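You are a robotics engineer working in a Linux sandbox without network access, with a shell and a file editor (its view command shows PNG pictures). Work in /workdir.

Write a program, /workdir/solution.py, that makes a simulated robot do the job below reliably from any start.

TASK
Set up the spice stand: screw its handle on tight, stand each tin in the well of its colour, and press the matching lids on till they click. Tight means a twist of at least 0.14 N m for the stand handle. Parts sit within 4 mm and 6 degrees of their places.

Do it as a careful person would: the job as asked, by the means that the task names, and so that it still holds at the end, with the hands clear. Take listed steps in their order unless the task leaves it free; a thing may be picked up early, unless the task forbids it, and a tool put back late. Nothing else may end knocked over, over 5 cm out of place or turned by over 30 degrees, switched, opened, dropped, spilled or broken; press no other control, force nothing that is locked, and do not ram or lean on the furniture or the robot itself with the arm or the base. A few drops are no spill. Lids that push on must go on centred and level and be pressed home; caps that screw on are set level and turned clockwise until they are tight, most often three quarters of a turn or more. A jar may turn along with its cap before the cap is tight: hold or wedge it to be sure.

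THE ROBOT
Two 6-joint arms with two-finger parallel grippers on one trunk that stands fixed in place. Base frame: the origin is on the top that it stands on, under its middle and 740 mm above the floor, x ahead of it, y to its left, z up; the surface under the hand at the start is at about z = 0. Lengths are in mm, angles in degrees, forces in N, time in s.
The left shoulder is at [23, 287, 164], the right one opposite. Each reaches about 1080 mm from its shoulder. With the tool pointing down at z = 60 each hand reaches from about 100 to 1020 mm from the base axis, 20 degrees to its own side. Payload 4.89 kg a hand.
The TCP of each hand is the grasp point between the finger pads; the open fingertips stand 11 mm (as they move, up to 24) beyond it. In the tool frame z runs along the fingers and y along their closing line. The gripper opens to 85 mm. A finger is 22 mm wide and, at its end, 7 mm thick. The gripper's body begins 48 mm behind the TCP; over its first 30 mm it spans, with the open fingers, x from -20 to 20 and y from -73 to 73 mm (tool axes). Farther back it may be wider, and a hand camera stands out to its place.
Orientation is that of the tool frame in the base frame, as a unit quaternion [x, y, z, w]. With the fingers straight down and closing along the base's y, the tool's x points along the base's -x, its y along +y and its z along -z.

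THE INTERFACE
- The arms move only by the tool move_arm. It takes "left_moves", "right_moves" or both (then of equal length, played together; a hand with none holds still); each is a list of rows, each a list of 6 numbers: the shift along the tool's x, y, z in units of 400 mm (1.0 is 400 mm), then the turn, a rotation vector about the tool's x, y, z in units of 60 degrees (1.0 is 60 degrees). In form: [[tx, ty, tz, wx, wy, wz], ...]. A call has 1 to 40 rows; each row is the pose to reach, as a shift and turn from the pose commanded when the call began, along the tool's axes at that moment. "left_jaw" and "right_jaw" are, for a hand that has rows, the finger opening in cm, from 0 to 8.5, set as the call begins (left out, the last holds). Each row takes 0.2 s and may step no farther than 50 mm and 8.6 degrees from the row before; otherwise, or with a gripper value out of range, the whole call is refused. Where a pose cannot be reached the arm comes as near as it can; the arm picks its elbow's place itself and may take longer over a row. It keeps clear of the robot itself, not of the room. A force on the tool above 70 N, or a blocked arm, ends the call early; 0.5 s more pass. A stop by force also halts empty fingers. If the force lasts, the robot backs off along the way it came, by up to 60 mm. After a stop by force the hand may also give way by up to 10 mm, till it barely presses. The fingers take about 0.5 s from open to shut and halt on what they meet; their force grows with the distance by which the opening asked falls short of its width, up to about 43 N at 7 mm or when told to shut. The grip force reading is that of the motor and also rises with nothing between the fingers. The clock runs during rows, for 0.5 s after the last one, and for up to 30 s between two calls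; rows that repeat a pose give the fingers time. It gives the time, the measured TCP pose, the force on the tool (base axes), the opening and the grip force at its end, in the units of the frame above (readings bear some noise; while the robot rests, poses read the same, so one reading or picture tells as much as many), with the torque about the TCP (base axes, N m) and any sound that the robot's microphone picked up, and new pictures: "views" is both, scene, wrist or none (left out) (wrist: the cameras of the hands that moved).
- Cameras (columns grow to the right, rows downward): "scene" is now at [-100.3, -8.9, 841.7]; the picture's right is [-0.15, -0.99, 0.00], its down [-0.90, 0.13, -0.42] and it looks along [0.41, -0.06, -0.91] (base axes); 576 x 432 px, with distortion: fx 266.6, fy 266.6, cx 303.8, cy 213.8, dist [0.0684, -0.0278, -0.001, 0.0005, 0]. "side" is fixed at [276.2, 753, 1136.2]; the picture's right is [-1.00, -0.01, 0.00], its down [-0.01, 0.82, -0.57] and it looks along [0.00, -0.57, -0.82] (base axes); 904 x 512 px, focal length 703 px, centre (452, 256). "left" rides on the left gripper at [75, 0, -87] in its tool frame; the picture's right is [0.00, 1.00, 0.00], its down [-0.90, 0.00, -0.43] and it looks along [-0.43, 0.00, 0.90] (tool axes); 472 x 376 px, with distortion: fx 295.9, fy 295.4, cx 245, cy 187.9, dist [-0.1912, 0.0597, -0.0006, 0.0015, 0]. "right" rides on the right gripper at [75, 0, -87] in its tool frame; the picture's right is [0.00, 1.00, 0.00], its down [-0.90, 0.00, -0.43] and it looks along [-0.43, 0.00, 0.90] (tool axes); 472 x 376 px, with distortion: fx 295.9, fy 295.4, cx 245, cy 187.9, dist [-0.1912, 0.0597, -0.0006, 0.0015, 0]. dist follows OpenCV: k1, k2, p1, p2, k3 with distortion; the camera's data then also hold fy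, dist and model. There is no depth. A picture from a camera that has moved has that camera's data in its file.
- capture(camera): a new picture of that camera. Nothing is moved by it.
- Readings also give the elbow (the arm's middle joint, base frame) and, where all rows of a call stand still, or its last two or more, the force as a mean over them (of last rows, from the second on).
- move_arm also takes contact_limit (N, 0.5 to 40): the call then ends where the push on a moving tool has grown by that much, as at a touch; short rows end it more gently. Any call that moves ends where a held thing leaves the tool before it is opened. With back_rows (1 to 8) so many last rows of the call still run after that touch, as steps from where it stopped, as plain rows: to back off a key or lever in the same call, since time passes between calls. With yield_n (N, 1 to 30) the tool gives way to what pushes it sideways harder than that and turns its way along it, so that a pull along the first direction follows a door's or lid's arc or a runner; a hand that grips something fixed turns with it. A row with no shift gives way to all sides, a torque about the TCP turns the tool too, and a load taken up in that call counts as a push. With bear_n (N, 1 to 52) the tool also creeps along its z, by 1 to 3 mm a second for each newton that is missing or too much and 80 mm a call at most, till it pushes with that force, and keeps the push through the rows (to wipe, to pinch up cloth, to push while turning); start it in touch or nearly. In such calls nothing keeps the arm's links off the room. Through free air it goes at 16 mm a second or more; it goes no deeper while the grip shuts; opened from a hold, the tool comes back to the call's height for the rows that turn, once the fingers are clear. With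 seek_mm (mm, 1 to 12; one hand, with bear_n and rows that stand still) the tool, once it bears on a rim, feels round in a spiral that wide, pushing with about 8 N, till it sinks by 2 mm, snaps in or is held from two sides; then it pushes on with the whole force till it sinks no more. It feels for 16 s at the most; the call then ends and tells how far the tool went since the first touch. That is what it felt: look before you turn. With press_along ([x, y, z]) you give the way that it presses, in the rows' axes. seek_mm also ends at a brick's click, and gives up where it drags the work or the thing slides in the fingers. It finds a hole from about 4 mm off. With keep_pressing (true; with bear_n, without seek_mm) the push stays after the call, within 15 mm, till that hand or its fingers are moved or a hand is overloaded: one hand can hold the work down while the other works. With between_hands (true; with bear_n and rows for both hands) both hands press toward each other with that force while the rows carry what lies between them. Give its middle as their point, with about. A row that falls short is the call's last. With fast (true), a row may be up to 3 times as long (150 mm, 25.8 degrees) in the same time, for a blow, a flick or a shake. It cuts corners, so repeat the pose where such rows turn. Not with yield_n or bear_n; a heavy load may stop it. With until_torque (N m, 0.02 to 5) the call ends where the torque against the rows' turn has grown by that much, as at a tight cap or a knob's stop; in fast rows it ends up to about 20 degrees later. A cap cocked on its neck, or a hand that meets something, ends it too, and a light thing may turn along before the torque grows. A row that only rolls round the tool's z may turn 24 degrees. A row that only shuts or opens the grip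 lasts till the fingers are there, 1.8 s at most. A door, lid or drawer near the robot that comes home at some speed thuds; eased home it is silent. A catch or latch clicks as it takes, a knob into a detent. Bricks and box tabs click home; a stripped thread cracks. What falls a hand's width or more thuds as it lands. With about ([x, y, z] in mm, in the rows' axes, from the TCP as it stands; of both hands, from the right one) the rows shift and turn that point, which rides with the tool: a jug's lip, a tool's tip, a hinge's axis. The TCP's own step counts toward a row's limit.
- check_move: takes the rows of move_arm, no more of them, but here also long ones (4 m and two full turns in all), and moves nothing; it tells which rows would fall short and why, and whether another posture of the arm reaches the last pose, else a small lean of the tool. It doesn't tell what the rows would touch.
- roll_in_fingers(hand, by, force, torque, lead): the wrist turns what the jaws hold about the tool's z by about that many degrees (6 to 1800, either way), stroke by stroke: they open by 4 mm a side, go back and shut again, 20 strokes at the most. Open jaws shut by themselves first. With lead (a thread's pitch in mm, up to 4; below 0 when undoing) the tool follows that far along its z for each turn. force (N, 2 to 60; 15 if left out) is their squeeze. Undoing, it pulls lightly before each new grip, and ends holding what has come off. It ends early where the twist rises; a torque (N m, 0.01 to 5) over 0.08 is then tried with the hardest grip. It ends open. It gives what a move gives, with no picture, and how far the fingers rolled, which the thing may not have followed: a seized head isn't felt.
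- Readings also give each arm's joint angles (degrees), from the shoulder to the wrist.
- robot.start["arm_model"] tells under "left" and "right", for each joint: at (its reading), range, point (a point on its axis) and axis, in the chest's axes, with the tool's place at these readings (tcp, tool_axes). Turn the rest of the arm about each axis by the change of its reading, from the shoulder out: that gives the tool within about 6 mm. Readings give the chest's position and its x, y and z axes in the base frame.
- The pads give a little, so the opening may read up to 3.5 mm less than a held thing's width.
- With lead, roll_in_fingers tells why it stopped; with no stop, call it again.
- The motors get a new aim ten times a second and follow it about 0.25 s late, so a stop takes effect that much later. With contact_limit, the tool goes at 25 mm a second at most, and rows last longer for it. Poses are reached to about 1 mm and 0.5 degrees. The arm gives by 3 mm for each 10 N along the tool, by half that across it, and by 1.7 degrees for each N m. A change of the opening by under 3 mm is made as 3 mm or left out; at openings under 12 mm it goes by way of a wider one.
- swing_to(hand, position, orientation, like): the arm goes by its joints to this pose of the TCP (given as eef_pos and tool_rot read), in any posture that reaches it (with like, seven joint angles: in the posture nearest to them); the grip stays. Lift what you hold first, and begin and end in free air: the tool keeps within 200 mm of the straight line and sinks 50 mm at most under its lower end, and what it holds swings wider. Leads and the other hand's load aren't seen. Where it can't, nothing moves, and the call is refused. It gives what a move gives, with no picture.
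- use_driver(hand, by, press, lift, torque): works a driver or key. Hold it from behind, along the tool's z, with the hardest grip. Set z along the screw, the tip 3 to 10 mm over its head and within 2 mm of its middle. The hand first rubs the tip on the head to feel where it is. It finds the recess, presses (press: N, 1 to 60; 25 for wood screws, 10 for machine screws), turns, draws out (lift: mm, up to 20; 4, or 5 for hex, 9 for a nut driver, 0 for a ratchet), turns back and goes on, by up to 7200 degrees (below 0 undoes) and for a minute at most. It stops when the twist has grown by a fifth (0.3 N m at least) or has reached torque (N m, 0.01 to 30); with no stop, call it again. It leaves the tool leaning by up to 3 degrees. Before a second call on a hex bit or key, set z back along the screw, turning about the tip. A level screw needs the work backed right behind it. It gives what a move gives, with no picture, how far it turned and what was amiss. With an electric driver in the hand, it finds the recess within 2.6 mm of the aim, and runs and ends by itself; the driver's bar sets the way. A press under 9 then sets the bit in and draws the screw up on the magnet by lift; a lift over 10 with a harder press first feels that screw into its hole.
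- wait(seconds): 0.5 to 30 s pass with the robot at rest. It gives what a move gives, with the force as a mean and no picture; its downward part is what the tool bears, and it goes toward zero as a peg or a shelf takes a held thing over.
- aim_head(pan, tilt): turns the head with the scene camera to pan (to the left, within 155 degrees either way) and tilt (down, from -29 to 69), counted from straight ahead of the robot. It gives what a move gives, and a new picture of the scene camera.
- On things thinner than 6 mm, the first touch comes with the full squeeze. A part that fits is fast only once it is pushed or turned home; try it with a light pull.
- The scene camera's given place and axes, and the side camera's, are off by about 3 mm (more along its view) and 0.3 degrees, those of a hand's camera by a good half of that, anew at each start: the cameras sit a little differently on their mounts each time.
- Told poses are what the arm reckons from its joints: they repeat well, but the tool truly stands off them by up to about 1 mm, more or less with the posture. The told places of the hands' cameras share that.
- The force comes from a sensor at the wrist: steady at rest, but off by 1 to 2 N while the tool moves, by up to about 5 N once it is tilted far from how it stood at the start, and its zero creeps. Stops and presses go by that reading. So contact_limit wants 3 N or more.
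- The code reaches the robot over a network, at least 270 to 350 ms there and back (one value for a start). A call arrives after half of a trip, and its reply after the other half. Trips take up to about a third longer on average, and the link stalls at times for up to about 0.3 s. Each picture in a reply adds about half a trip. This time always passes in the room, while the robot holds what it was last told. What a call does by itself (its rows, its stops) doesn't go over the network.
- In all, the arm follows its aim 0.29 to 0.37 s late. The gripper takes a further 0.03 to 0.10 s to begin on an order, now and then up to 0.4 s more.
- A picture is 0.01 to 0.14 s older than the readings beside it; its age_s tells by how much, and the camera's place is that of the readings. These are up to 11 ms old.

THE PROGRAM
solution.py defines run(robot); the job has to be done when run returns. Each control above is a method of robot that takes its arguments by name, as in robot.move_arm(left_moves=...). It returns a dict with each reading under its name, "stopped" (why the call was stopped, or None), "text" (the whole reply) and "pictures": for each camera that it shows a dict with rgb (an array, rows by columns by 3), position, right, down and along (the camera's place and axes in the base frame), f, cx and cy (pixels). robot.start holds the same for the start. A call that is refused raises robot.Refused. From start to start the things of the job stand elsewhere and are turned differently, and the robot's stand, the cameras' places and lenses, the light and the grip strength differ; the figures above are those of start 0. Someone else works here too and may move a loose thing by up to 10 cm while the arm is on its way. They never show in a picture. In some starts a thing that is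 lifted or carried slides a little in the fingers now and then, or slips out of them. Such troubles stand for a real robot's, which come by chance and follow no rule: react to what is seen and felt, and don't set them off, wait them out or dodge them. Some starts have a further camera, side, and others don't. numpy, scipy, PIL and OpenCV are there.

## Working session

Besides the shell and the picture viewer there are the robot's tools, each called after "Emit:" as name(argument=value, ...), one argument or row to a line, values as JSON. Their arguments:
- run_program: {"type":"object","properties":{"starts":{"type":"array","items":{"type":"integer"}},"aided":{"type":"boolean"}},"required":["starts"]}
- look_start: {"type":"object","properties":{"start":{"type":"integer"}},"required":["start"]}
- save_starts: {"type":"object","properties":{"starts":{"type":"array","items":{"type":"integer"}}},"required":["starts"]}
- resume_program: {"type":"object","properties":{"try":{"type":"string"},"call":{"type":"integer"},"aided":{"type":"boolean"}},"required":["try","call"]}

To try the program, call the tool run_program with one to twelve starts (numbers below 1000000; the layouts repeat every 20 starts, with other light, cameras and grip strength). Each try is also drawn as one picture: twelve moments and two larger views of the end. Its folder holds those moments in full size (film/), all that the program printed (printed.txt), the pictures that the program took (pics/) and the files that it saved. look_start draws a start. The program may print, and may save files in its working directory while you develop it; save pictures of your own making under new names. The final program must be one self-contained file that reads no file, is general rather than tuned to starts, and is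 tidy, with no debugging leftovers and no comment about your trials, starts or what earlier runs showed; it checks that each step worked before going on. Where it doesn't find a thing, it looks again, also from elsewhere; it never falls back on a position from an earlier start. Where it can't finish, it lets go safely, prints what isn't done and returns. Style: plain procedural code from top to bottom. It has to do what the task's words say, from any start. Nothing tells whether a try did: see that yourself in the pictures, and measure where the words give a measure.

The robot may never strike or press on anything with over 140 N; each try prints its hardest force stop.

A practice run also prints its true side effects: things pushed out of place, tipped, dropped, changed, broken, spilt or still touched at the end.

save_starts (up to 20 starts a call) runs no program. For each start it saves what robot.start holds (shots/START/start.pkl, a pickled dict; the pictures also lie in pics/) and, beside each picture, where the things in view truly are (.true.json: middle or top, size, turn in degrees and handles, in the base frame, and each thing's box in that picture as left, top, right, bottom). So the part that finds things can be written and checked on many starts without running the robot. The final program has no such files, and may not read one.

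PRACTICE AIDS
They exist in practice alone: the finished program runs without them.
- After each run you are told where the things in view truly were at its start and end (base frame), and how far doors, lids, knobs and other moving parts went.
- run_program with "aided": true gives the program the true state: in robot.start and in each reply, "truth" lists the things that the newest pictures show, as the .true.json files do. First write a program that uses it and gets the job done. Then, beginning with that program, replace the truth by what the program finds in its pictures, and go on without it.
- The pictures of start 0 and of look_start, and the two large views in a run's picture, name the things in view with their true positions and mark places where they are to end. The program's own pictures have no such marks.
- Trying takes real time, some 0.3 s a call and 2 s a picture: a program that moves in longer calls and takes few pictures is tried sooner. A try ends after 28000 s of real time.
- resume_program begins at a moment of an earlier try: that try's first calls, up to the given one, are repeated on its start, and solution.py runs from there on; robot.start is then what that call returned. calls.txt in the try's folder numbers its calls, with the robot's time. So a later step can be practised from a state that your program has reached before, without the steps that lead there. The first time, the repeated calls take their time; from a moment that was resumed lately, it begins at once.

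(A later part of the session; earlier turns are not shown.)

Emit:
run_program(
  starts=[132,133,134,135,136,137,138,139,140,141,142,143],
  aided=false,
)

```text
start 132: the program ran to its end; ended at 907 s after 482 calls; force stops 0; side effects: none; picture: runs/039_start132/film.png
truly, at the start (base frame, mm): spice stand middle [363.0, 53.0, 30.0], turned -90.0 degrees; yellow spice tin middle [431.0, 402.0, 36.0], turned 137.0 degrees; red spice tin middle [332.0, 418.0, 32.0], turned 133.0 degrees; green spice tin middle [541.0, 314.0, 26.0], turned 104.0 degrees; white spice tin middle [196.0, 365.0, 32.0], turned 69.0 degrees; black spice tin middle [462.0, 213.0, 36.0], turned 137.0 degrees; purple spice tin middle [363.0, 233.0, 36.0], turned -90.0 degrees; yellow tin lid middle [476.0, -189.0, 17.0], turned -155.0 degrees; red tin lid middle [455.0, -302.0, 16.0], turned -49.0 degrees; green tin lid middle [363.0, -112.0, 17.0], turned 90.0 degrees; white tin lid middle [453.0, -112.0, 17.0], turned 90.0 degrees; black tin lid middle [378.0, -204.0, 17.0], turned -6.0 degrees; purple tin lid middle [336.0, -306.0, 15.0], turned -30.0 degrees; stand handle middle [208.0, -80.0, 22.0], turned -132.0 degrees; spice stand leaflet middle [633.0, 53.0, 133.0], turned -90.0 degrees; white prep board middle [363.0, 53.0, 5.0], turned -90.0 degrees
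truly, at the end (base frame, mm): spice stand middle [362.0, 52.0, 30.0], turned -90.0 degrees; yellow spice tin middle [362.0, -20.0, 48.0], turned 49.0 degrees; red spice tin middle [425.0, 15.0, 48.0], turned 150.0 degrees; green spice tin middle [425.0, 88.0, 48.0], turned 10.0 degrees; white spice tin middle [363.0, 125.0, 48.0], turned -42.0 degrees; black spice tin middle [299.0, 90.0, 48.0], turned 65.0 degrees; purple spice tin middle [299.0, 17.0, 48.0], turned -160.0 degrees; yellow tin lid middle [362.0, -20.0, 70.0], turned 121.0 degrees; red tin lid middle [425.0, 15.0, 70.0], turned 3.0 degrees; green tin lid middle [425.0, 88.0, 70.0], turned -166.0 degrees; white tin lid middle [363.0, 125.0, 70.0], turned 163.0 degrees; black tin lid middle [299.0, 90.0, 70.0], turned 13.0 degrees; purple tin lid middle [299.0, 17.0, 70.0], turned 37.0 degrees; stand handle middle [362.0, 52.0, 83.0], turned 75.0 degrees; green napkin middle [338.0, -514.0, 23.0], its own corners [[353.0, -517.0, 1.0], [371.0, -410.0, 1.0], [306.0, -445.0, 14.0], [321.0, -633.0, 1.0]], 23% lying open
The handle has slipped out of the fingers.
The green lid has slipped out of the fingers.
The green lid is not in place yet.
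All done.

start 133: the program ran to its end; ended at 899 s after 492 calls; force stops 0; side effects: none; picture: runs/039_start133/film.png
truly, at the start (base frame, mm): spice stand middle [313.0, -47.0, 30.0], turned -90.0 degrees; yellow spice tin middle [313.0, 223.0, 36.0], turned -81.0 degrees; red spice tin middle [145.0, 141.0, 32.0], turned -125.0 degrees; green spice tin middle [382.0, 201.0, 36.0], turned -108.0 degrees; white spice tin middle [282.0, 350.0, 23.0], turned 174.0 degrees; black spice tin middle [415.0, 111.0, 36.0], turned -46.0 degrees; purple spice tin middle [313.0, 133.0, 36.0], turned -90.0 degrees; yellow tin lid middle [222.0, -319.0, 17.0], turned -6.0 degrees; red tin lid middle [261.0, -402.0, 16.0], turned -110.0 degrees; green tin lid middle [305.0, -257.0, 17.0], turned 0.0 degrees; white tin lid middle [403.0, -212.0, 17.0], turned 90.0 degrees; black tin lid middle [403.0, -294.0, 17.0], turned 98.0 degrees; purple tin lid middle [179.0, -223.0, 17.0], turned 77.0 degrees; stand handle middle [427.0, -412.0, 20.0], turned -123.0 degrees; spice stand leaflet middle [583.0, -47.0, 133.0], turned -90.0 degrees; white prep board middle [313.0, -47.0, 5.0], turned -90.0 degrees
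truly, at the end (base frame, mm): spice stand middle [313.0, -48.0, 30.0], turned -90.0 degrees; yellow spice tin middle [312.0, -121.0, 48.0], turned -167.0 degrees; red spice tin middle [376.0, -83.0, 48.0], turned -173.0 degrees; green spice tin middle [376.0, -12.0, 48.0], turned -93.0 degrees; white spice tin middle [313.0, 24.0, 48.0], turned 154.0 degrees; black spice tin middle [250.0, -11.0, 48.0], turned -116.0 degrees; purple spice tin middle [251.0, -84.0, 48.0], turned -172.0 degrees; yellow tin lid middle [312.0, -121.0, 70.0], turned -26.0 degrees; red tin lid middle [376.0, -83.0, 70.0], turned 107.0 degrees; green tin lid middle [376.0, -12.0, 70.0], turned -21.0 degrees; white tin lid middle [313.0, 24.0, 70.0], turned 142.0 degrees; black tin lid middle [250.0, -11.0, 70.0], turned 125.0 degrees; purple tin lid middle [251.0, -84.0, 70.0], turned 35.0 degrees; stand handle middle [313.0, -48.0, 83.0], turned 45.0 degrees; green napkin middle [288.0, -614.0, 23.0], its own corners [[303.0, -617.0, 1.0], [321.0, -510.0, 1.0], [256.0, -545.0, 14.0], [271.0, -733.0, 1.0]], 23% lying open; spice stand leaflet middle [583.0, -47.0, 133.0], turned -90.0 degrees
All done.

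start 134: the program ran to its end; ended at 926 s after 492 calls; force stops 0; side effects: none; picture: runs/039_start134/film.png
truly, at the start (base frame, mm): spice stand middle [363.0, -47.0, 30.0], turned -90.0 degrees; yellow spice tin middle [416.0, 206.0, 36.0], turned -55.0 degrees; red spice tin middle [335.0, 353.0, 23.0], turned 175.0 degrees; green spice tin middle [562.0, 251.0, 23.0], turned -99.0 degrees; white spice tin middle [176.0, 191.0, 26.0], turned 157.0 degrees; black spice tin middle [438.0, 120.0, 36.0], turned -36.0 degrees; purple spice tin middle [346.0, 128.0, 36.0], turned 58.0 degrees; yellow tin lid middle [273.0, -294.0, 17.0], turned 90.0 degrees; red tin lid middle [474.0, -342.0, 17.0], turned -102.0 degrees; green tin lid middle [373.0, -212.0, 17.0], turned 23.0 degrees; white tin lid middle [480.0, -217.0, 17.0], turned -45.0 degrees; black tin lid middle [256.0, -203.0, 17.0], turned 63.0 degrees; purple tin lid middle [382.0, -366.0, 17.0], turned -5.0 degrees; stand handle middle [302.0, -368.0, 25.0], turned -138.0 degrees; spice stand leaflet middle [633.0, -122.0, 133.0], turned -90.0 degrees; white prep board middle [363.0, -47.0, 5.0], turned -90.0 degrees
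truly, at the end (base frame, mm): spice stand middle [362.0, -47.0, 30.0], turned -90.0 degrees; yellow spice tin middle [363.0, -120.0, 48.0], turned -145.0 degrees; red spice tin middle [426.0, -84.0, 48.0], turned -69.0 degrees; green spice tin middle [426.0, -11.0, 48.0], turned 146.0 degrees; white spice tin middle [363.0, 24.0, 48.0], turned 138.0 degrees; black spice tin middle [300.0, -10.0, 48.0], turned -107.0 degrees; purple spice tin middle [300.0, -83.0, 48.0], turned -16.0 degrees; yellow tin lid middle [363.0, -120.0, 70.0], turned 55.0 degrees; red tin lid middle [426.0, -84.0, 70.0], turned -107.0 degrees; green tin lid middle [426.0, -11.0, 70.0], turned 168.0 degrees; white tin lid middle [363.0, 24.0, 70.0], turned 36.0 degrees; black tin lid middle [300.0, -10.0, 70.0], turned 69.0 degrees; purple tin lid middle [300.0, -83.0, 70.0], turned -18.0 degrees; stand handle middle [362.0, -47.0, 83.0], turned -86.0 degrees; green napkin middle [338.0, -614.0, 23.0], its own corners [[353.0, -617.0, 1.0], [371.0, -510.0, 1.0], [306.0, -545.0, 14.0], [321.0, -733.0, 1.0]], 23% lying open; spice stand leaflet middle [633.0, -122.0, 133.0], turned -90.0 degrees
All done.

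start 135: the program ran to its end; ended at 814 s after 442 calls; force stops 0; side effects: none; picture: runs/039_start135/film.png
truly, at the start (base frame, mm): spice stand middle [304.0, 13.0, 30.0], turned -90.0 degrees; yellow spice tin middle [403.0, 389.0, 30.0], turned 146.0 degrees; red spice tin middle [242.0, 165.0, 36.0], turned 7.0 degrees; green spice tin middle [432.0, 311.0, 36.0], turned -169.0 degrees; white spice tin middle [166.0, 238.0, 36.0], turned 140.0 degrees; black spice tin middle [365.0, 199.0, 36.0], turned -5.0 degrees; purple spice tin middle [304.0, 193.0, 36.0], turned -90.0 degrees; yellow tin lid middle [214.0, -234.0, 17.0], turned 90.0 degrees; red tin lid middle [255.0, -298.0, 17.0], turned 92.0 degrees; green tin lid middle [304.0, -152.0, 17.0], turned 90.0 degrees; white tin lid middle [391.0, -198.0, 17.0], turned -138.0 degrees; black tin lid middle [214.0, -152.0, 17.0], turned 90.0 degrees; purple tin lid middle [418.0, -280.0, 17.0], turned 90.0 degrees; stand handle middle [327.0, -446.0, 15.0], turned -99.0 degrees; spice stand leaflet middle [580.0, -30.0, 133.0], turned -92.0 degrees
truly, at the end (base frame, mm): spice stand middle [303.0, 12.0, 30.0], turned -90.0 degrees; yellow spice tin middle [303.0, -60.0, 48.0], turned 103.0 degrees; red spice tin middle [366.0, -25.0, 48.0], turned -36.0 degrees; green spice tin middle [367.0, 48.0, 48.0], turned 178.0 degrees; white spice tin middle [304.0, 84.0, 48.0], turned 102.0 degrees; black spice tin middle [243.0, 48.0, 48.0], turned -66.0 degrees; purple spice tin middle [242.0, -23.0, 48.0], turned -127.0 degrees; yellow tin lid middle [303.0, -60.0, 70.0], turned 104.0 degrees; red tin lid middle [366.0, -25.0, 70.0], turned 118.0 degrees; green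 tin lid middle [367.0, 48.0, 70.0], turned 61.0 degrees; white tin lid middle [304.0, 84.0, 70.0], turned -40.0 degrees; black tin lid middle [243.0, 48.0, 70.0], turned 54.0 degrees; purple tin lid middle [242.0, -23.0, 70.0], turned 114.0 degrees; stand handle middle [303.0, 12.0, 83.0], turned -165.0 degrees; green napkin middle [288.0, -564.0, 23.0], its own corners [[303.0, -567.0, 1.0], [321.0, -460.0, 1.0], [256.0, -495.0, 14.0], [271.0, -683.0, 1.0]], 23% lying open
All done.

start 136: the program ran to its end; ended at 904 s after 513 calls; force stops 0; side effects: none; picture: runs/039_start136/film.png
truly, at the start (base frame, mm): spice stand middle [311.0, 1.0, 30.0], turned -89.0 degrees; yellow spice tin middle [319.0, 397.0, 23.0], turned 174.0 degrees; red spice tin middle [185.0, 176.0, 36.0], turned -121.0 degrees; green spice tin middle [507.0, 306.0, 23.0], turned -93.0 degrees; white spice tin middle [185.0, 255.0, 36.0], turned -72.0 degrees; black spice tin middle [429.0, 162.0, 36.0], turned -160.0 degrees; purple spice tin middle [308.0, 181.0, 36.0], turned -89.0 degrees; yellow tin lid middle [365.0, -274.0, 17.0], turned 99.0 degrees; red tin lid middle [455.0, -257.0, 17.0], turned 132.0 degrees; green tin lid middle [313.0, -164.0, 17.0], turned 91.0 degrees; white tin lid middle [403.0, -163.0, 17.0], turned 91.0 degrees; black tin lid middle [359.0, -356.0, 15.0], turned -25.0 degrees; purple tin lid middle [450.0, -349.0, 14.0], turned -101.0 degrees; stand handle middle [289.0, -247.0, 25.0], turned -21.0 degrees; spice stand leaflet middle [583.0, 3.0, 133.0], turned -90.0 degrees; white prep board middle [311.0, 1.0, 5.0], turned -89.0 degrees
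truly, at the end (base frame, mm): spice stand middle [311.0, 2.0, 30.0], turned -90.0 degrees; yellow spice tin middle [311.0, -71.0, 48.0], turned -135.0 degrees; red spice tin middle [374.0, -35.0, 48.0], turned -171.0 degrees; green spice tin middle [374.0, 38.0, 48.0], turned -114.0 degrees; white spice tin middle [311.0, 74.0, 48.0], turned -90.0 degrees; black spice tin middle [247.0, 37.0, 48.0], turned 173.0 degrees; purple spice tin middle [248.0, -33.0, 48.0], turned -176.0 degrees; yellow tin lid middle [311.0, -71.0, 70.0], turned 75.0 degrees; red tin lid middle [374.0, -35.0, 70.0], turned -93.0 degrees; green tin lid middle [374.0, 38.0, 70.0], turned 61.0 degrees; white tin lid middle [311.0, 74.0, 70.0], turned 161.0 degrees; black tin lid middle [247.0, 37.0, 70.0], turned 31.0 degrees; purple tin lid middle [248.0, -33.0, 70.0], turned -162.0 degrees; stand handle middle [311.0, 2.0, 83.0], turned 119.0 degrees; green napkin middle [288.0, -564.0, 23.0], its own corners [[303.0, -567.0, 1.0], [321.0, -460.0, 1.0], [256.0, -495.0, 14.0], [271.0, -683.0, 1.0]], 23% lying open
The white tin has slipped out of the fingers.
The yellow tin has slipped out of the fingers.
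The yellow tin is not in place yet.
All done.

start 137: the program ran to its end; ended at 761 s after 445 calls; force stops 0; side effects: none; picture: runs/039_start137/film.png
truly, at the start (base frame, mm): spice stand middle [313.0, 3.0, 30.0], turned -90.0 degrees; yellow spice tin middle [328.0, 289.0, 36.0], turned -25.0 degrees; red spice tin middle [114.0, 150.0, 23.0], turned 91.0 degrees; green spice tin middle [322.0, 376.0, 31.0], turned 132.0 degrees; white spice tin middle [143.0, 265.0, 31.0], turned -23.0 degrees; black spice tin middle [403.0, 183.0, 36.0], turned -72.0 degrees; purple spice tin middle [325.0, 199.0, 36.0], turned 34.0 degrees; yellow tin lid middle [232.0, -276.0, 17.0], turned -175.0 degrees; red tin lid middle [403.0, -244.0, 17.0], turned 90.0 degrees; green tin lid middle [313.0, -162.0, 17.0], turned 90.0 degrees; white tin lid middle [424.0, -167.0, 17.0], turned 94.0 degrees; black tin lid middle [242.0, -161.0, 17.0], turned 21.0 degrees; purple tin lid middle [313.0, -244.0, 17.0], turned 90.0 degrees; stand handle middle [415.0, -326.0, 25.0], turned 151.0 degrees; spice stand leaflet middle [584.0, 3.0, 133.0], turned -89.0 degrees; white prep board middle [313.0, 3.0, 5.0], turned -90.0 degrees
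truly, at the end (base frame, mm): spice stand middle [312.0, 4.0, 30.0], turned -91.0 degrees; yellow spice tin middle [311.0, -69.0, 48.0], turned -115.0 degrees; green spice tin middle [376.0, 39.0, 48.0], turned 51.0 degrees; white spice tin middle [314.0, 75.0, 48.0], turned -54.0 degrees; black spice tin middle [250.0, 40.0, 48.0], turned -141.0 degrees; purple spice tin middle [249.0, -32.0, 48.0], turned -72.0 degrees; yellow tin lid middle [311.0, -69.0, 70.0], turned -72.0 degrees; red tin lid middle [374.0, -33.0, 70.0], turned 71.0 degrees; green tin lid middle [376.0, 39.0, 70.0], turned 79.0 degrees; white tin lid middle [314.0, 75.0, 70.0], turned 154.0 degrees; black tin lid middle [250.0, 40.0, 70.0], turned 21.0 degrees; purple tin lid middle [249.0, -32.0, 70.0], turned -172.0 degrees; stand handle middle [312.0, 4.0, 83.0], turned -173.0 degrees; green napkin middle [288.0, -564.0, 23.0], its own corners [[303.0, -567.0, 1.0], [321.0, -460.0, 1.0], [256.0, -495.0, 14.0], [271.0, -683.0, 1.0]], 23% lying open
All done.

start 138: the program ran to its end; ended at 1028 s after 561 calls; force stops 0; side effects: none; picture: runs/039_start138/film.png
truly, at the start (base frame, mm): spice stand middle [313.0, -47.0, 30.0], turned -90.0 degrees; yellow spice tin middle [354.0, 319.0, 32.0], turned 132.0 degrees; red spice tin middle [113.0, 115.0, 23.0], turned 91.0 degrees; green spice tin middle [460.0, 211.0, 36.0], turned -116.0 degrees; white spice tin middle [113.0, 247.0, 23.0], turned 88.0 degrees; black spice tin middle [390.0, 116.0, 36.0], turned 23.0 degrees; purple spice tin middle [313.0, 133.0, 36.0], turned -90.0 degrees; yellow tin lid middle [223.0, -294.0, 17.0], turned 90.0 degrees; red tin lid middle [470.0, -299.0,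 15.0], turned -11.0 degrees; green tin lid middle [327.0, -256.0, 17.0], turned -20.0 degrees; white tin lid middle [403.0, -212.0, 17.0], turned 90.0 degrees; black tin lid middle [223.0, -212.0, 17.0], turned 90.0 degrees; purple tin lid middle [294.0, -368.0, 17.0], turned 22.0 degrees; stand handle middle [411.0, -394.0, 22.0], turned -52.0 degrees; spice stand leaflet middle [583.0, -47.0, 133.0], turned -90.0 degrees; white prep board middle [313.0, -47.0, 5.0], turned -90.0 degrees
truly, at the end (base frame, mm): spice stand middle [313.0, -49.0, 30.0], turned -96.0 degrees; yellow spice tin middle [307.0, -120.0, 48.0], turned 84.0 degrees; red spice tin middle [372.0, -91.0, 48.0], turned -74.0 degrees; green spice tin middle [380.0, -19.0, 48.0], turned -96.0 degrees; white spice tin middle [322.0, 23.0, 48.0], turned 97.0 degrees; black spice tin middle [256.0, -6.0, 48.0], turned 21.0 degrees; purple spice tin middle [249.0, -78.0, 48.0], turned -114.0 degrees; yellow tin lid middle [307.0, -120.0, 70.0], turned 96.0 degrees; red tin lid middle [372.0, -91.0, 70.0], turned -161.0 degrees; green tin lid middle [380.0, -19.0, 70.0], turned 126.0 degrees; white tin lid middle [322.0, 23.0, 70.0], turned 165.0 degrees; black tin lid middle [256.0, -6.0, 70.0], turned 91.0 degrees; purple tin lid middle [249.0, -78.0, 70.0], turned 23.0 degrees; stand handle middle [313.0, -49.0, 83.0], turned -41.0 degrees; green napkin middle [288.0, -614.0, 23.0], its own corners [[303.0, -617.0, 1.0], [321.0, -510.0, 1.0], [256.0, -545.0, 14.0], [271.0, -733.0, 1.0]], 23% lying open; spice stand leaflet middle [583.0, -47.0, 133.0], turned -90.0 degrees
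The black tin has slipped out of the fingers.
The black tin is not in place yet.
All done.

start 139: the program ran to its end; ended at 783 s after 423 calls; force stops 0; side effects: none; picture: runs/039_start139/film.png
truly, at the start (base frame, mm): spice stand middle [347.0, 62.0, 30.0], turned 13.0 degrees; yellow spice tin middle [391.0, 421.0, 32.0], turned -43.0 degrees; red spice tin middle [273.0, 233.0, 36.0], turned -108.0 degrees; green spice tin middle [509.0, 369.0, 36.0], turned -144.0 degrees; white spice tin middle [280.0, 451.0, 23.0], turned 175.0 degrees; black spice tin middle [436.0, 257.0, 36.0], turned 60.0 degrees; purple spice tin middle [347.0, 267.0, 36.0], turned -145.0 degrees; yellow tin lid middle [338.0, -308.0, 14.0], turned 84.0 degrees; red tin lid middle [381.0, -211.0, 17.0], turned 107.0 degrees; green tin lid middle [351.0, -120.0, 17.0], turned 133.0 degrees; white tin lid middle [453.0, -112.0, 17.0], turned 90.0 degrees; black tin lid middle [205.0, -136.0, 15.0], turned -11.0 degrees; purple tin lid middle [495.0, -298.0, 15.0], turned 121.0 degrees; stand handle middle [278.0, -213.0, 25.0], turned -50.0 degrees; spice stand leaflet middle [629.0, 33.0, 133.0], turned -89.0 degrees; white prep board middle [363.0, 53.0, 5.0], turned -90.0 degrees
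truly, at the end (base frame, mm): spice stand middle [347.0, 63.0, 30.0], turned 11.0 degrees; yellow spice tin middle [419.0, 77.0, 48.0], turned -144.0 degrees; red spice tin middle [371.0, 131.0, 48.0], turned -43.0 degrees; green spice tin middle [300.0, 118.0, 48.0], turned 125.0 degrees; white spice tin middle [277.0, 49.0, 48.0], turned -76.0 degrees; black spice tin middle [323.0, -5.0, 48.0], turned -10.0 degrees; purple spice tin middle [395.0, 8.0, 48.0], turned 140.0 degrees; yellow tin lid middle [419.0, 77.0, 70.0], turned 180.0 degrees; red tin lid middle [371.0, 131.0, 70.0], turned 85.0 degrees; green tin lid middle [300.0, 118.0, 70.0], turned -88.0 degrees; white tin lid middle [277.0, 49.0, 70.0], turned 80.0 degrees; black tin lid middle [323.0, -5.0, 70.0], turned -117.0 degrees; purple tin lid middle [395.0, 8.0, 70.0], turned -17.0 degrees; stand handle middle [347.0, 63.0, 83.0], turned 122.0 degrees; green napkin middle [338.0, -514.0, 23.0], its own corners [[353.0, -517.0, 1.0], [371.0, -410.0, 1.0], [306.0, -445.0, 14.0], [321.0, -633.0, 1.0]], 23% lying open
All done.

start 140: the program ran to its end; ended at 958 s after 518 calls; force stops 0; side effects: none; picture: runs/039_start140/film.png
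truly, at the start (base frame, mm): spice stand middle [290.0, -36.0, 30.0], turned -91.0 degrees; yellow spice tin middle [426.0, 317.0, 32.0], turned -115.0 degrees; red spice tin middle [296.0, 299.0, 36.0], turned -108.0 degrees; green spice tin middle [377.0, 215.0, 36.0], turned -50.0 degrees; white spice tin middle [119.0, 196.0, 23.0], turned 96.0 degrees; black spice tin middle [393.0, 115.0, 36.0], turned -119.0 degrees; purple spice tin middle [313.0, 131.0, 36.0], turned -91.0 degrees; yellow tin lid middle [382.0, -390.0, 17.0], turned -73.0 degrees; red tin lid middle [468.0, -341.0, 14.0], turned 44.0 degrees; green tin lid middle [336.0, -206.0, 17.0], turned 13.0 degrees; white tin lid middle [431.0, -219.0, 17.0], turned 98.0 degrees; black tin lid middle [226.0, -292.0, 17.0], turned 31.0 degrees; purple tin lid middle [309.0, -296.0, 17.0], turned 89.0 degrees; stand handle middle [249.0, -416.0, 21.0], turned -156.0 degrees; spice stand leaflet middle [581.0, -29.0, 133.0], turned -91.0 degrees; white prep board middle [311.0, -49.0, 5.0], turned -91.0 degrees
truly, at the end (base frame, mm): spice stand middle [289.0, -38.0, 30.0], turned -94.0 degrees; yellow spice tin middle [283.0, -109.0, 48.0], turned -142.0 degrees; red spice tin middle [349.0, -79.0, 48.0], turned -178.0 degrees; green spice tin middle [354.0, -6.0, 48.0], turned -30.0 degrees; white spice tin middle [294.0, 34.0, 48.0], turned 34.0 degrees; black spice tin middle [230.0, 3.0, 48.0], turned -168.0 degrees; purple spice tin middle [225.0, -69.0, 48.0], turned -73.0 degrees; yellow tin lid middle [283.0, -109.0, 70.0], turned -85.0 degrees; red tin lid middle [349.0, -79.0, 70.0], turned -172.0 degrees; green tin lid middle [354.0, -6.0, 70.0], turned 160.0 degrees; white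 tin lid middle [294.0, 34.0, 70.0], turned 170.0 degrees; black tin lid middle [230.0, 3.0, 70.0], turned 12.0 degrees; purple tin lid middle [225.0, -69.0, 70.0], turned 68.0 degrees; stand handle middle [289.0, -38.0, 83.0], turned -62.0 degrees; green napkin middle [288.0, -614.0, 23.0], its own corners [[303.0, -617.0, 1.0], [321.0, -510.0, 1.0], [256.0, -545.0, 14.0], [271.0, -733.0, 1.0]], 23% lying open
The handle has slipped out of the fingers.
The purple tin has slipped out of the fingers.
All done.

start 141: the program ran to its end; ended at 878 s after 472 calls; force stops 0; side effects: none; picture: runs/039_start141/film.png
truly, at the start (base frame, mm): spice stand middle [360.0, 36.0, 30.0], turned -90.0 degrees; yellow spice tin middle [382.0, 403.0, 32.0], turned -104.0 degrees; red spice tin middle [162.0, 188.0, 23.0], turned 87.0 degrees; green spice tin middle [535.0, 341.0, 31.0], turned 157.0 degrees; white spice tin middle [181.0, 327.0, 26.0], turned 14.0 degrees; black spice tin middle [451.0, 215.0, 36.0], turned -72.0 degrees; purple spice tin middle [347.0, 255.0, 36.0], turned -61.0 degrees; yellow tin lid middle [474.0, -293.0, 17.0], turned -135.0 degrees; red tin lid middle [478.0, -206.0, 17.0], turned 144.0 degrees; green tin lid middle [358.0, -129.0, 17.0], turned 90.0 degrees; white tin lid middle [448.0, -130.0, 17.0], turned 90.0 degrees; black tin lid middle [280.0, -131.0, 17.0], turned -31.0 degrees; purple tin lid middle [298.0, -282.0, 17.0], turned -152.0 degrees; stand handle middle [291.0, -203.0, 25.0], turned 90.0 degrees; spice stand leaflet middle [633.0, 45.0, 133.0], turned -91.0 degrees; white prep board middle [360.0, 36.0, 5.0], turned -90.0 degrees
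truly, at the end (base frame, mm): spice stand middle [359.0, 36.0, 30.0], turned -91.0 degrees; yellow spice tin middle [359.0, -35.0, 48.0], turned -142.0 degrees; red spice tin middle [422.0, -1.0, 48.0], turned -42.0 degrees; green spice tin middle [423.0, 72.0, 48.0], turned 149.0 degrees; white spice tin middle [361.0, 108.0, 48.0], turned -101.0 degrees; black spice tin middle [298.0, 73.0, 48.0], turned -99.0 degrees; purple spice tin middle [297.0, 1.0, 48.0], turned -137.0 degrees; yellow tin lid middle [359.0, -35.0, 70.0], turned 21.0 degrees; red tin lid middle [422.0, -1.0, 70.0], turned 139.0 degrees; green tin lid middle [423.0, 72.0, 70.0], turned 64.0 degrees; white tin lid middle [361.0, 108.0, 70.0], turned 121.0 degrees; black tin lid middle [298.0, 73.0, 70.0], turned -17.0 degrees; purple tin lid middle [297.0, 1.0, 70.0], turned 134.0 degrees; stand handle middle [359.0, 36.0, 83.0], turned -49.0 degrees; green napkin middle [338.0, -514.0, 23.0], its own corners [[353.0, -517.0, 1.0], [371.0, -410.0, 1.0], [306.0, -445.0, 14.0], [321.0, -633.0, 1.0]], 23% lying open
All done.

start 142: the program ran to its end; ended at 906 s after 455 calls; force stops 0; side effects: none; picture: runs/039_start142/film.png
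truly, at the start (base frame, mm): spice stand middle [353.0, -20.0, 30.0], turned -89.0 degrees; yellow spice tin middle [359.0, 319.0, 36.0], turned 40.0 degrees; red spice tin middle [259.0, 158.0, 36.0], turned -107.0 degrees; green spice tin middle [455.0, 320.0, 36.0], turned -126.0 degrees; white spice tin middle [166.0, 273.0, 26.0], turned -45.0 degrees; black spice tin middle [480.0, 170.0, 36.0], turned 108.0 degrees; purple spice tin middle [350.0, 145.0, 36.0], turned -138.0 degrees; yellow tin lid middle [269.0, -269.0, 17.0], turned 91.0 degrees; red tin lid middle [518.0, -319.0, 15.0], turned 59.0 degrees; green tin lid middle [357.0, -185.0, 17.0], turned 91.0 degrees; white tin lid middle [446.0, -195.0, 17.0], turned 70.0 degrees; black tin lid middle [267.0, -187.0, 17.0], turned 91.0 degrees; purple tin lid middle [302.0, -371.0, 17.0], turned -101.0 degrees; stand handle middle [409.0, -320.0, 25.0], turned -116.0 degrees; spice stand leaflet middle [631.0, 5.0, 133.0], turned -89.0 degrees; white prep board middle [353.0, -20.0, 5.0], turned -89.0 degrees
truly, at the end (base frame, mm): spice stand middle [353.0, -21.0, 30.0], turned -90.0 degrees; yellow spice tin middle [352.0, -94.0, 48.0], turned -60.0 degrees; red spice tin middle [416.0, -59.0, 48.0], turned -144.0 degrees; green spice tin middle [417.0, 14.0, 48.0], turned -126.0 degrees; white spice tin middle [355.0, 51.0, 48.0], turned 52.0 degrees; black spice tin middle [292.0, 16.0, 48.0], turned 42.0 degrees; purple spice tin middle [291.0, -57.0, 48.0], turned 142.0 degrees; yellow tin lid middle [352.0, -94.0, 70.0], turned 46.0 degrees; red tin lid middle [416.0, -59.0, 70.0], turned 152.0 degrees; green tin lid middle [417.0, 14.0, 70.0], turned -170.0 degrees; white tin lid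 middle [355.0, 51.0, 70.0], turned 147.0 degrees; black tin lid middle [292.0, 16.0, 70.0], turned 37.0 degrees; purple tin lid middle [291.0, -57.0, 70.0], turned -101.0 degrees; stand handle middle [353.0, -21.0, 83.0], turned 161.0 degrees; green napkin middle [338.0, -614.0, 23.0], its own corners [[353.0, -617.0, 1.0], [371.0, -510.0, 1.0], [306.0, -545.0, 14.0], [321.0, -733.0, 1.0]], 23% lying open
All done.

start 143: the program ran to its end; ended at 874 s after 501 calls; force stops 0; side effects: none; picture: runs/039_start143/film.png
truly, at the start (base frame, mm): spice stand middle [316.0, 17.0, 30.0], turned -91.0 degrees; yellow spice tin middle [320.0, 287.0, 36.0], turned -82.0 degrees; red spice tin middle [218.0, 190.0, 36.0], turned -142.0 degrees; green spice tin middle [370.0, 359.0, 36.0], turned 149.0 degrees; white spice tin middle [253.0, 309.0, 36.0], turned -83.0 degrees; black spice tin middle [409.0, 196.0, 36.0], turned -73.0 degrees; purple spice tin middle [305.0, 216.0, 36.0], turned 139.0 degrees; yellow tin lid middle [213.0, -255.0, 17.0], turned -152.0 degrees; red tin lid middle [421.0, -290.0, 17.0], turned -22.0 degrees; green tin lid middle [315.0, -177.0, 17.0], turned -108.0 degrees; white tin lid middle [440.0, -165.0, 17.0], turned 176.0 degrees; black tin lid middle [234.0, -158.0, 17.0], turned -104.0 degrees; purple tin lid middle [292.0, -292.0, 17.0], turned 175.0 degrees; stand handle middle [278.0, -357.0, 15.0], turned -88.0 degrees; spice stand leaflet middle [587.0, 56.0, 133.0], turned -91.0 degrees; white prep board middle [316.0, 17.0, 5.0], turned -91.0 degrees
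truly, at the end (base frame, mm): spice stand middle [316.0, 16.0, 30.0], turned -91.0 degrees; yellow spice tin middle [316.0, -55.0, 48.0], turned -71.0 degrees; red spice tin middle [378.0, -20.0, 48.0], turned 178.0 degrees; green spice tin middle [380.0, 52.0, 48.0], turned 138.0 degrees; white spice tin middle [318.0, 88.0, 48.0], turned -161.0 degrees; black spice tin middle [255.0, 53.0, 48.0], turned -153.0 degrees; purple spice tin middle [255.0, -19.0, 48.0], turned 84.0 degrees; yellow tin lid middle [316.0, -55.0, 70.0], turned -103.0 degrees; red tin lid middle [378.0, -20.0, 70.0], turned -39.0 degrees; green tin lid middle [380.0, 52.0, 70.0], turned -97.0 degrees; white tin lid middle [318.0, 88.0, 70.0], turned -169.0 degrees; black tin lid middle [255.0, 53.0, 70.0], turned -104.0 degrees; purple tin lid middle [255.0, -19.0, 70.0], turned -75.0 degrees; stand handle middle [316.0, 16.0, 83.0], turned 147.0 degrees; green napkin middle [288.0, -564.0, 23.0], its own corners [[303.0, -567.0, 1.0], [321.0, -460.0, 1.0], [256.0, -495.0, 14.0], [271.0, -683.0, 1.0]], 23% lying open
All done.
```

```bash
cd /workdir; for r in runs/039_*; do echo -n "$r: "; awk '$4=="roll_in_fingers"{if(n&&$1-last>1) printf "(%d moves between) ", $1-last-1; n++; last=$1} $4=="capture" && last && !done {done=1; print n " rolls, " $1-last-4 " steps"}' $r/calls.txt; done; python3 - <<'E'
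from PIL import Image, ImageDraw
import glob,os
d='runs/039_start137/'
fs=sorted([f for f in glob.glob(d+'pics/*.png')],key=lambda f:int(os.path.basename(f).split('_')[0]))
W,H=472,376
im=Image.new('RGB',(W*3,H*2))
for i,f in enumerate([fs[-29],fs[-22],fs[-15],fs[-8],fs[-1],sorted(glob.glob(d+'film/*.png'))[-1]]):
    p=Image.open(f).convert('RGB').resize((W,H)); ImageDraw.Draw(p).text((4,4),os.path.basename(f),fill='yellow'); im.paste(p,((i%3)*W,(i//3)*H))
im.save('v/s137_end.png')
E
```

```text
runs/039_start132: 5 rolls, 9 steps
runs/039_start133: 5 rolls, 8 steps
runs/039_start134: 5 rolls, 2 steps
runs/039_start135: 5 rolls, 7 steps
runs/039_start136: 5 rolls, 3 steps
runs/039_start137: 5 rolls, 3 steps
runs/039_start138: 5 rolls, 2 steps
runs/039_start139: 5 rolls, 2 steps
runs/039_start140: 5 rolls, 3 steps
runs/039_start141: 5 rolls, 4 steps
runs/039_start142: 5 rolls, 2 steps
runs/039_start143: 5 rolls, 2 steps
```

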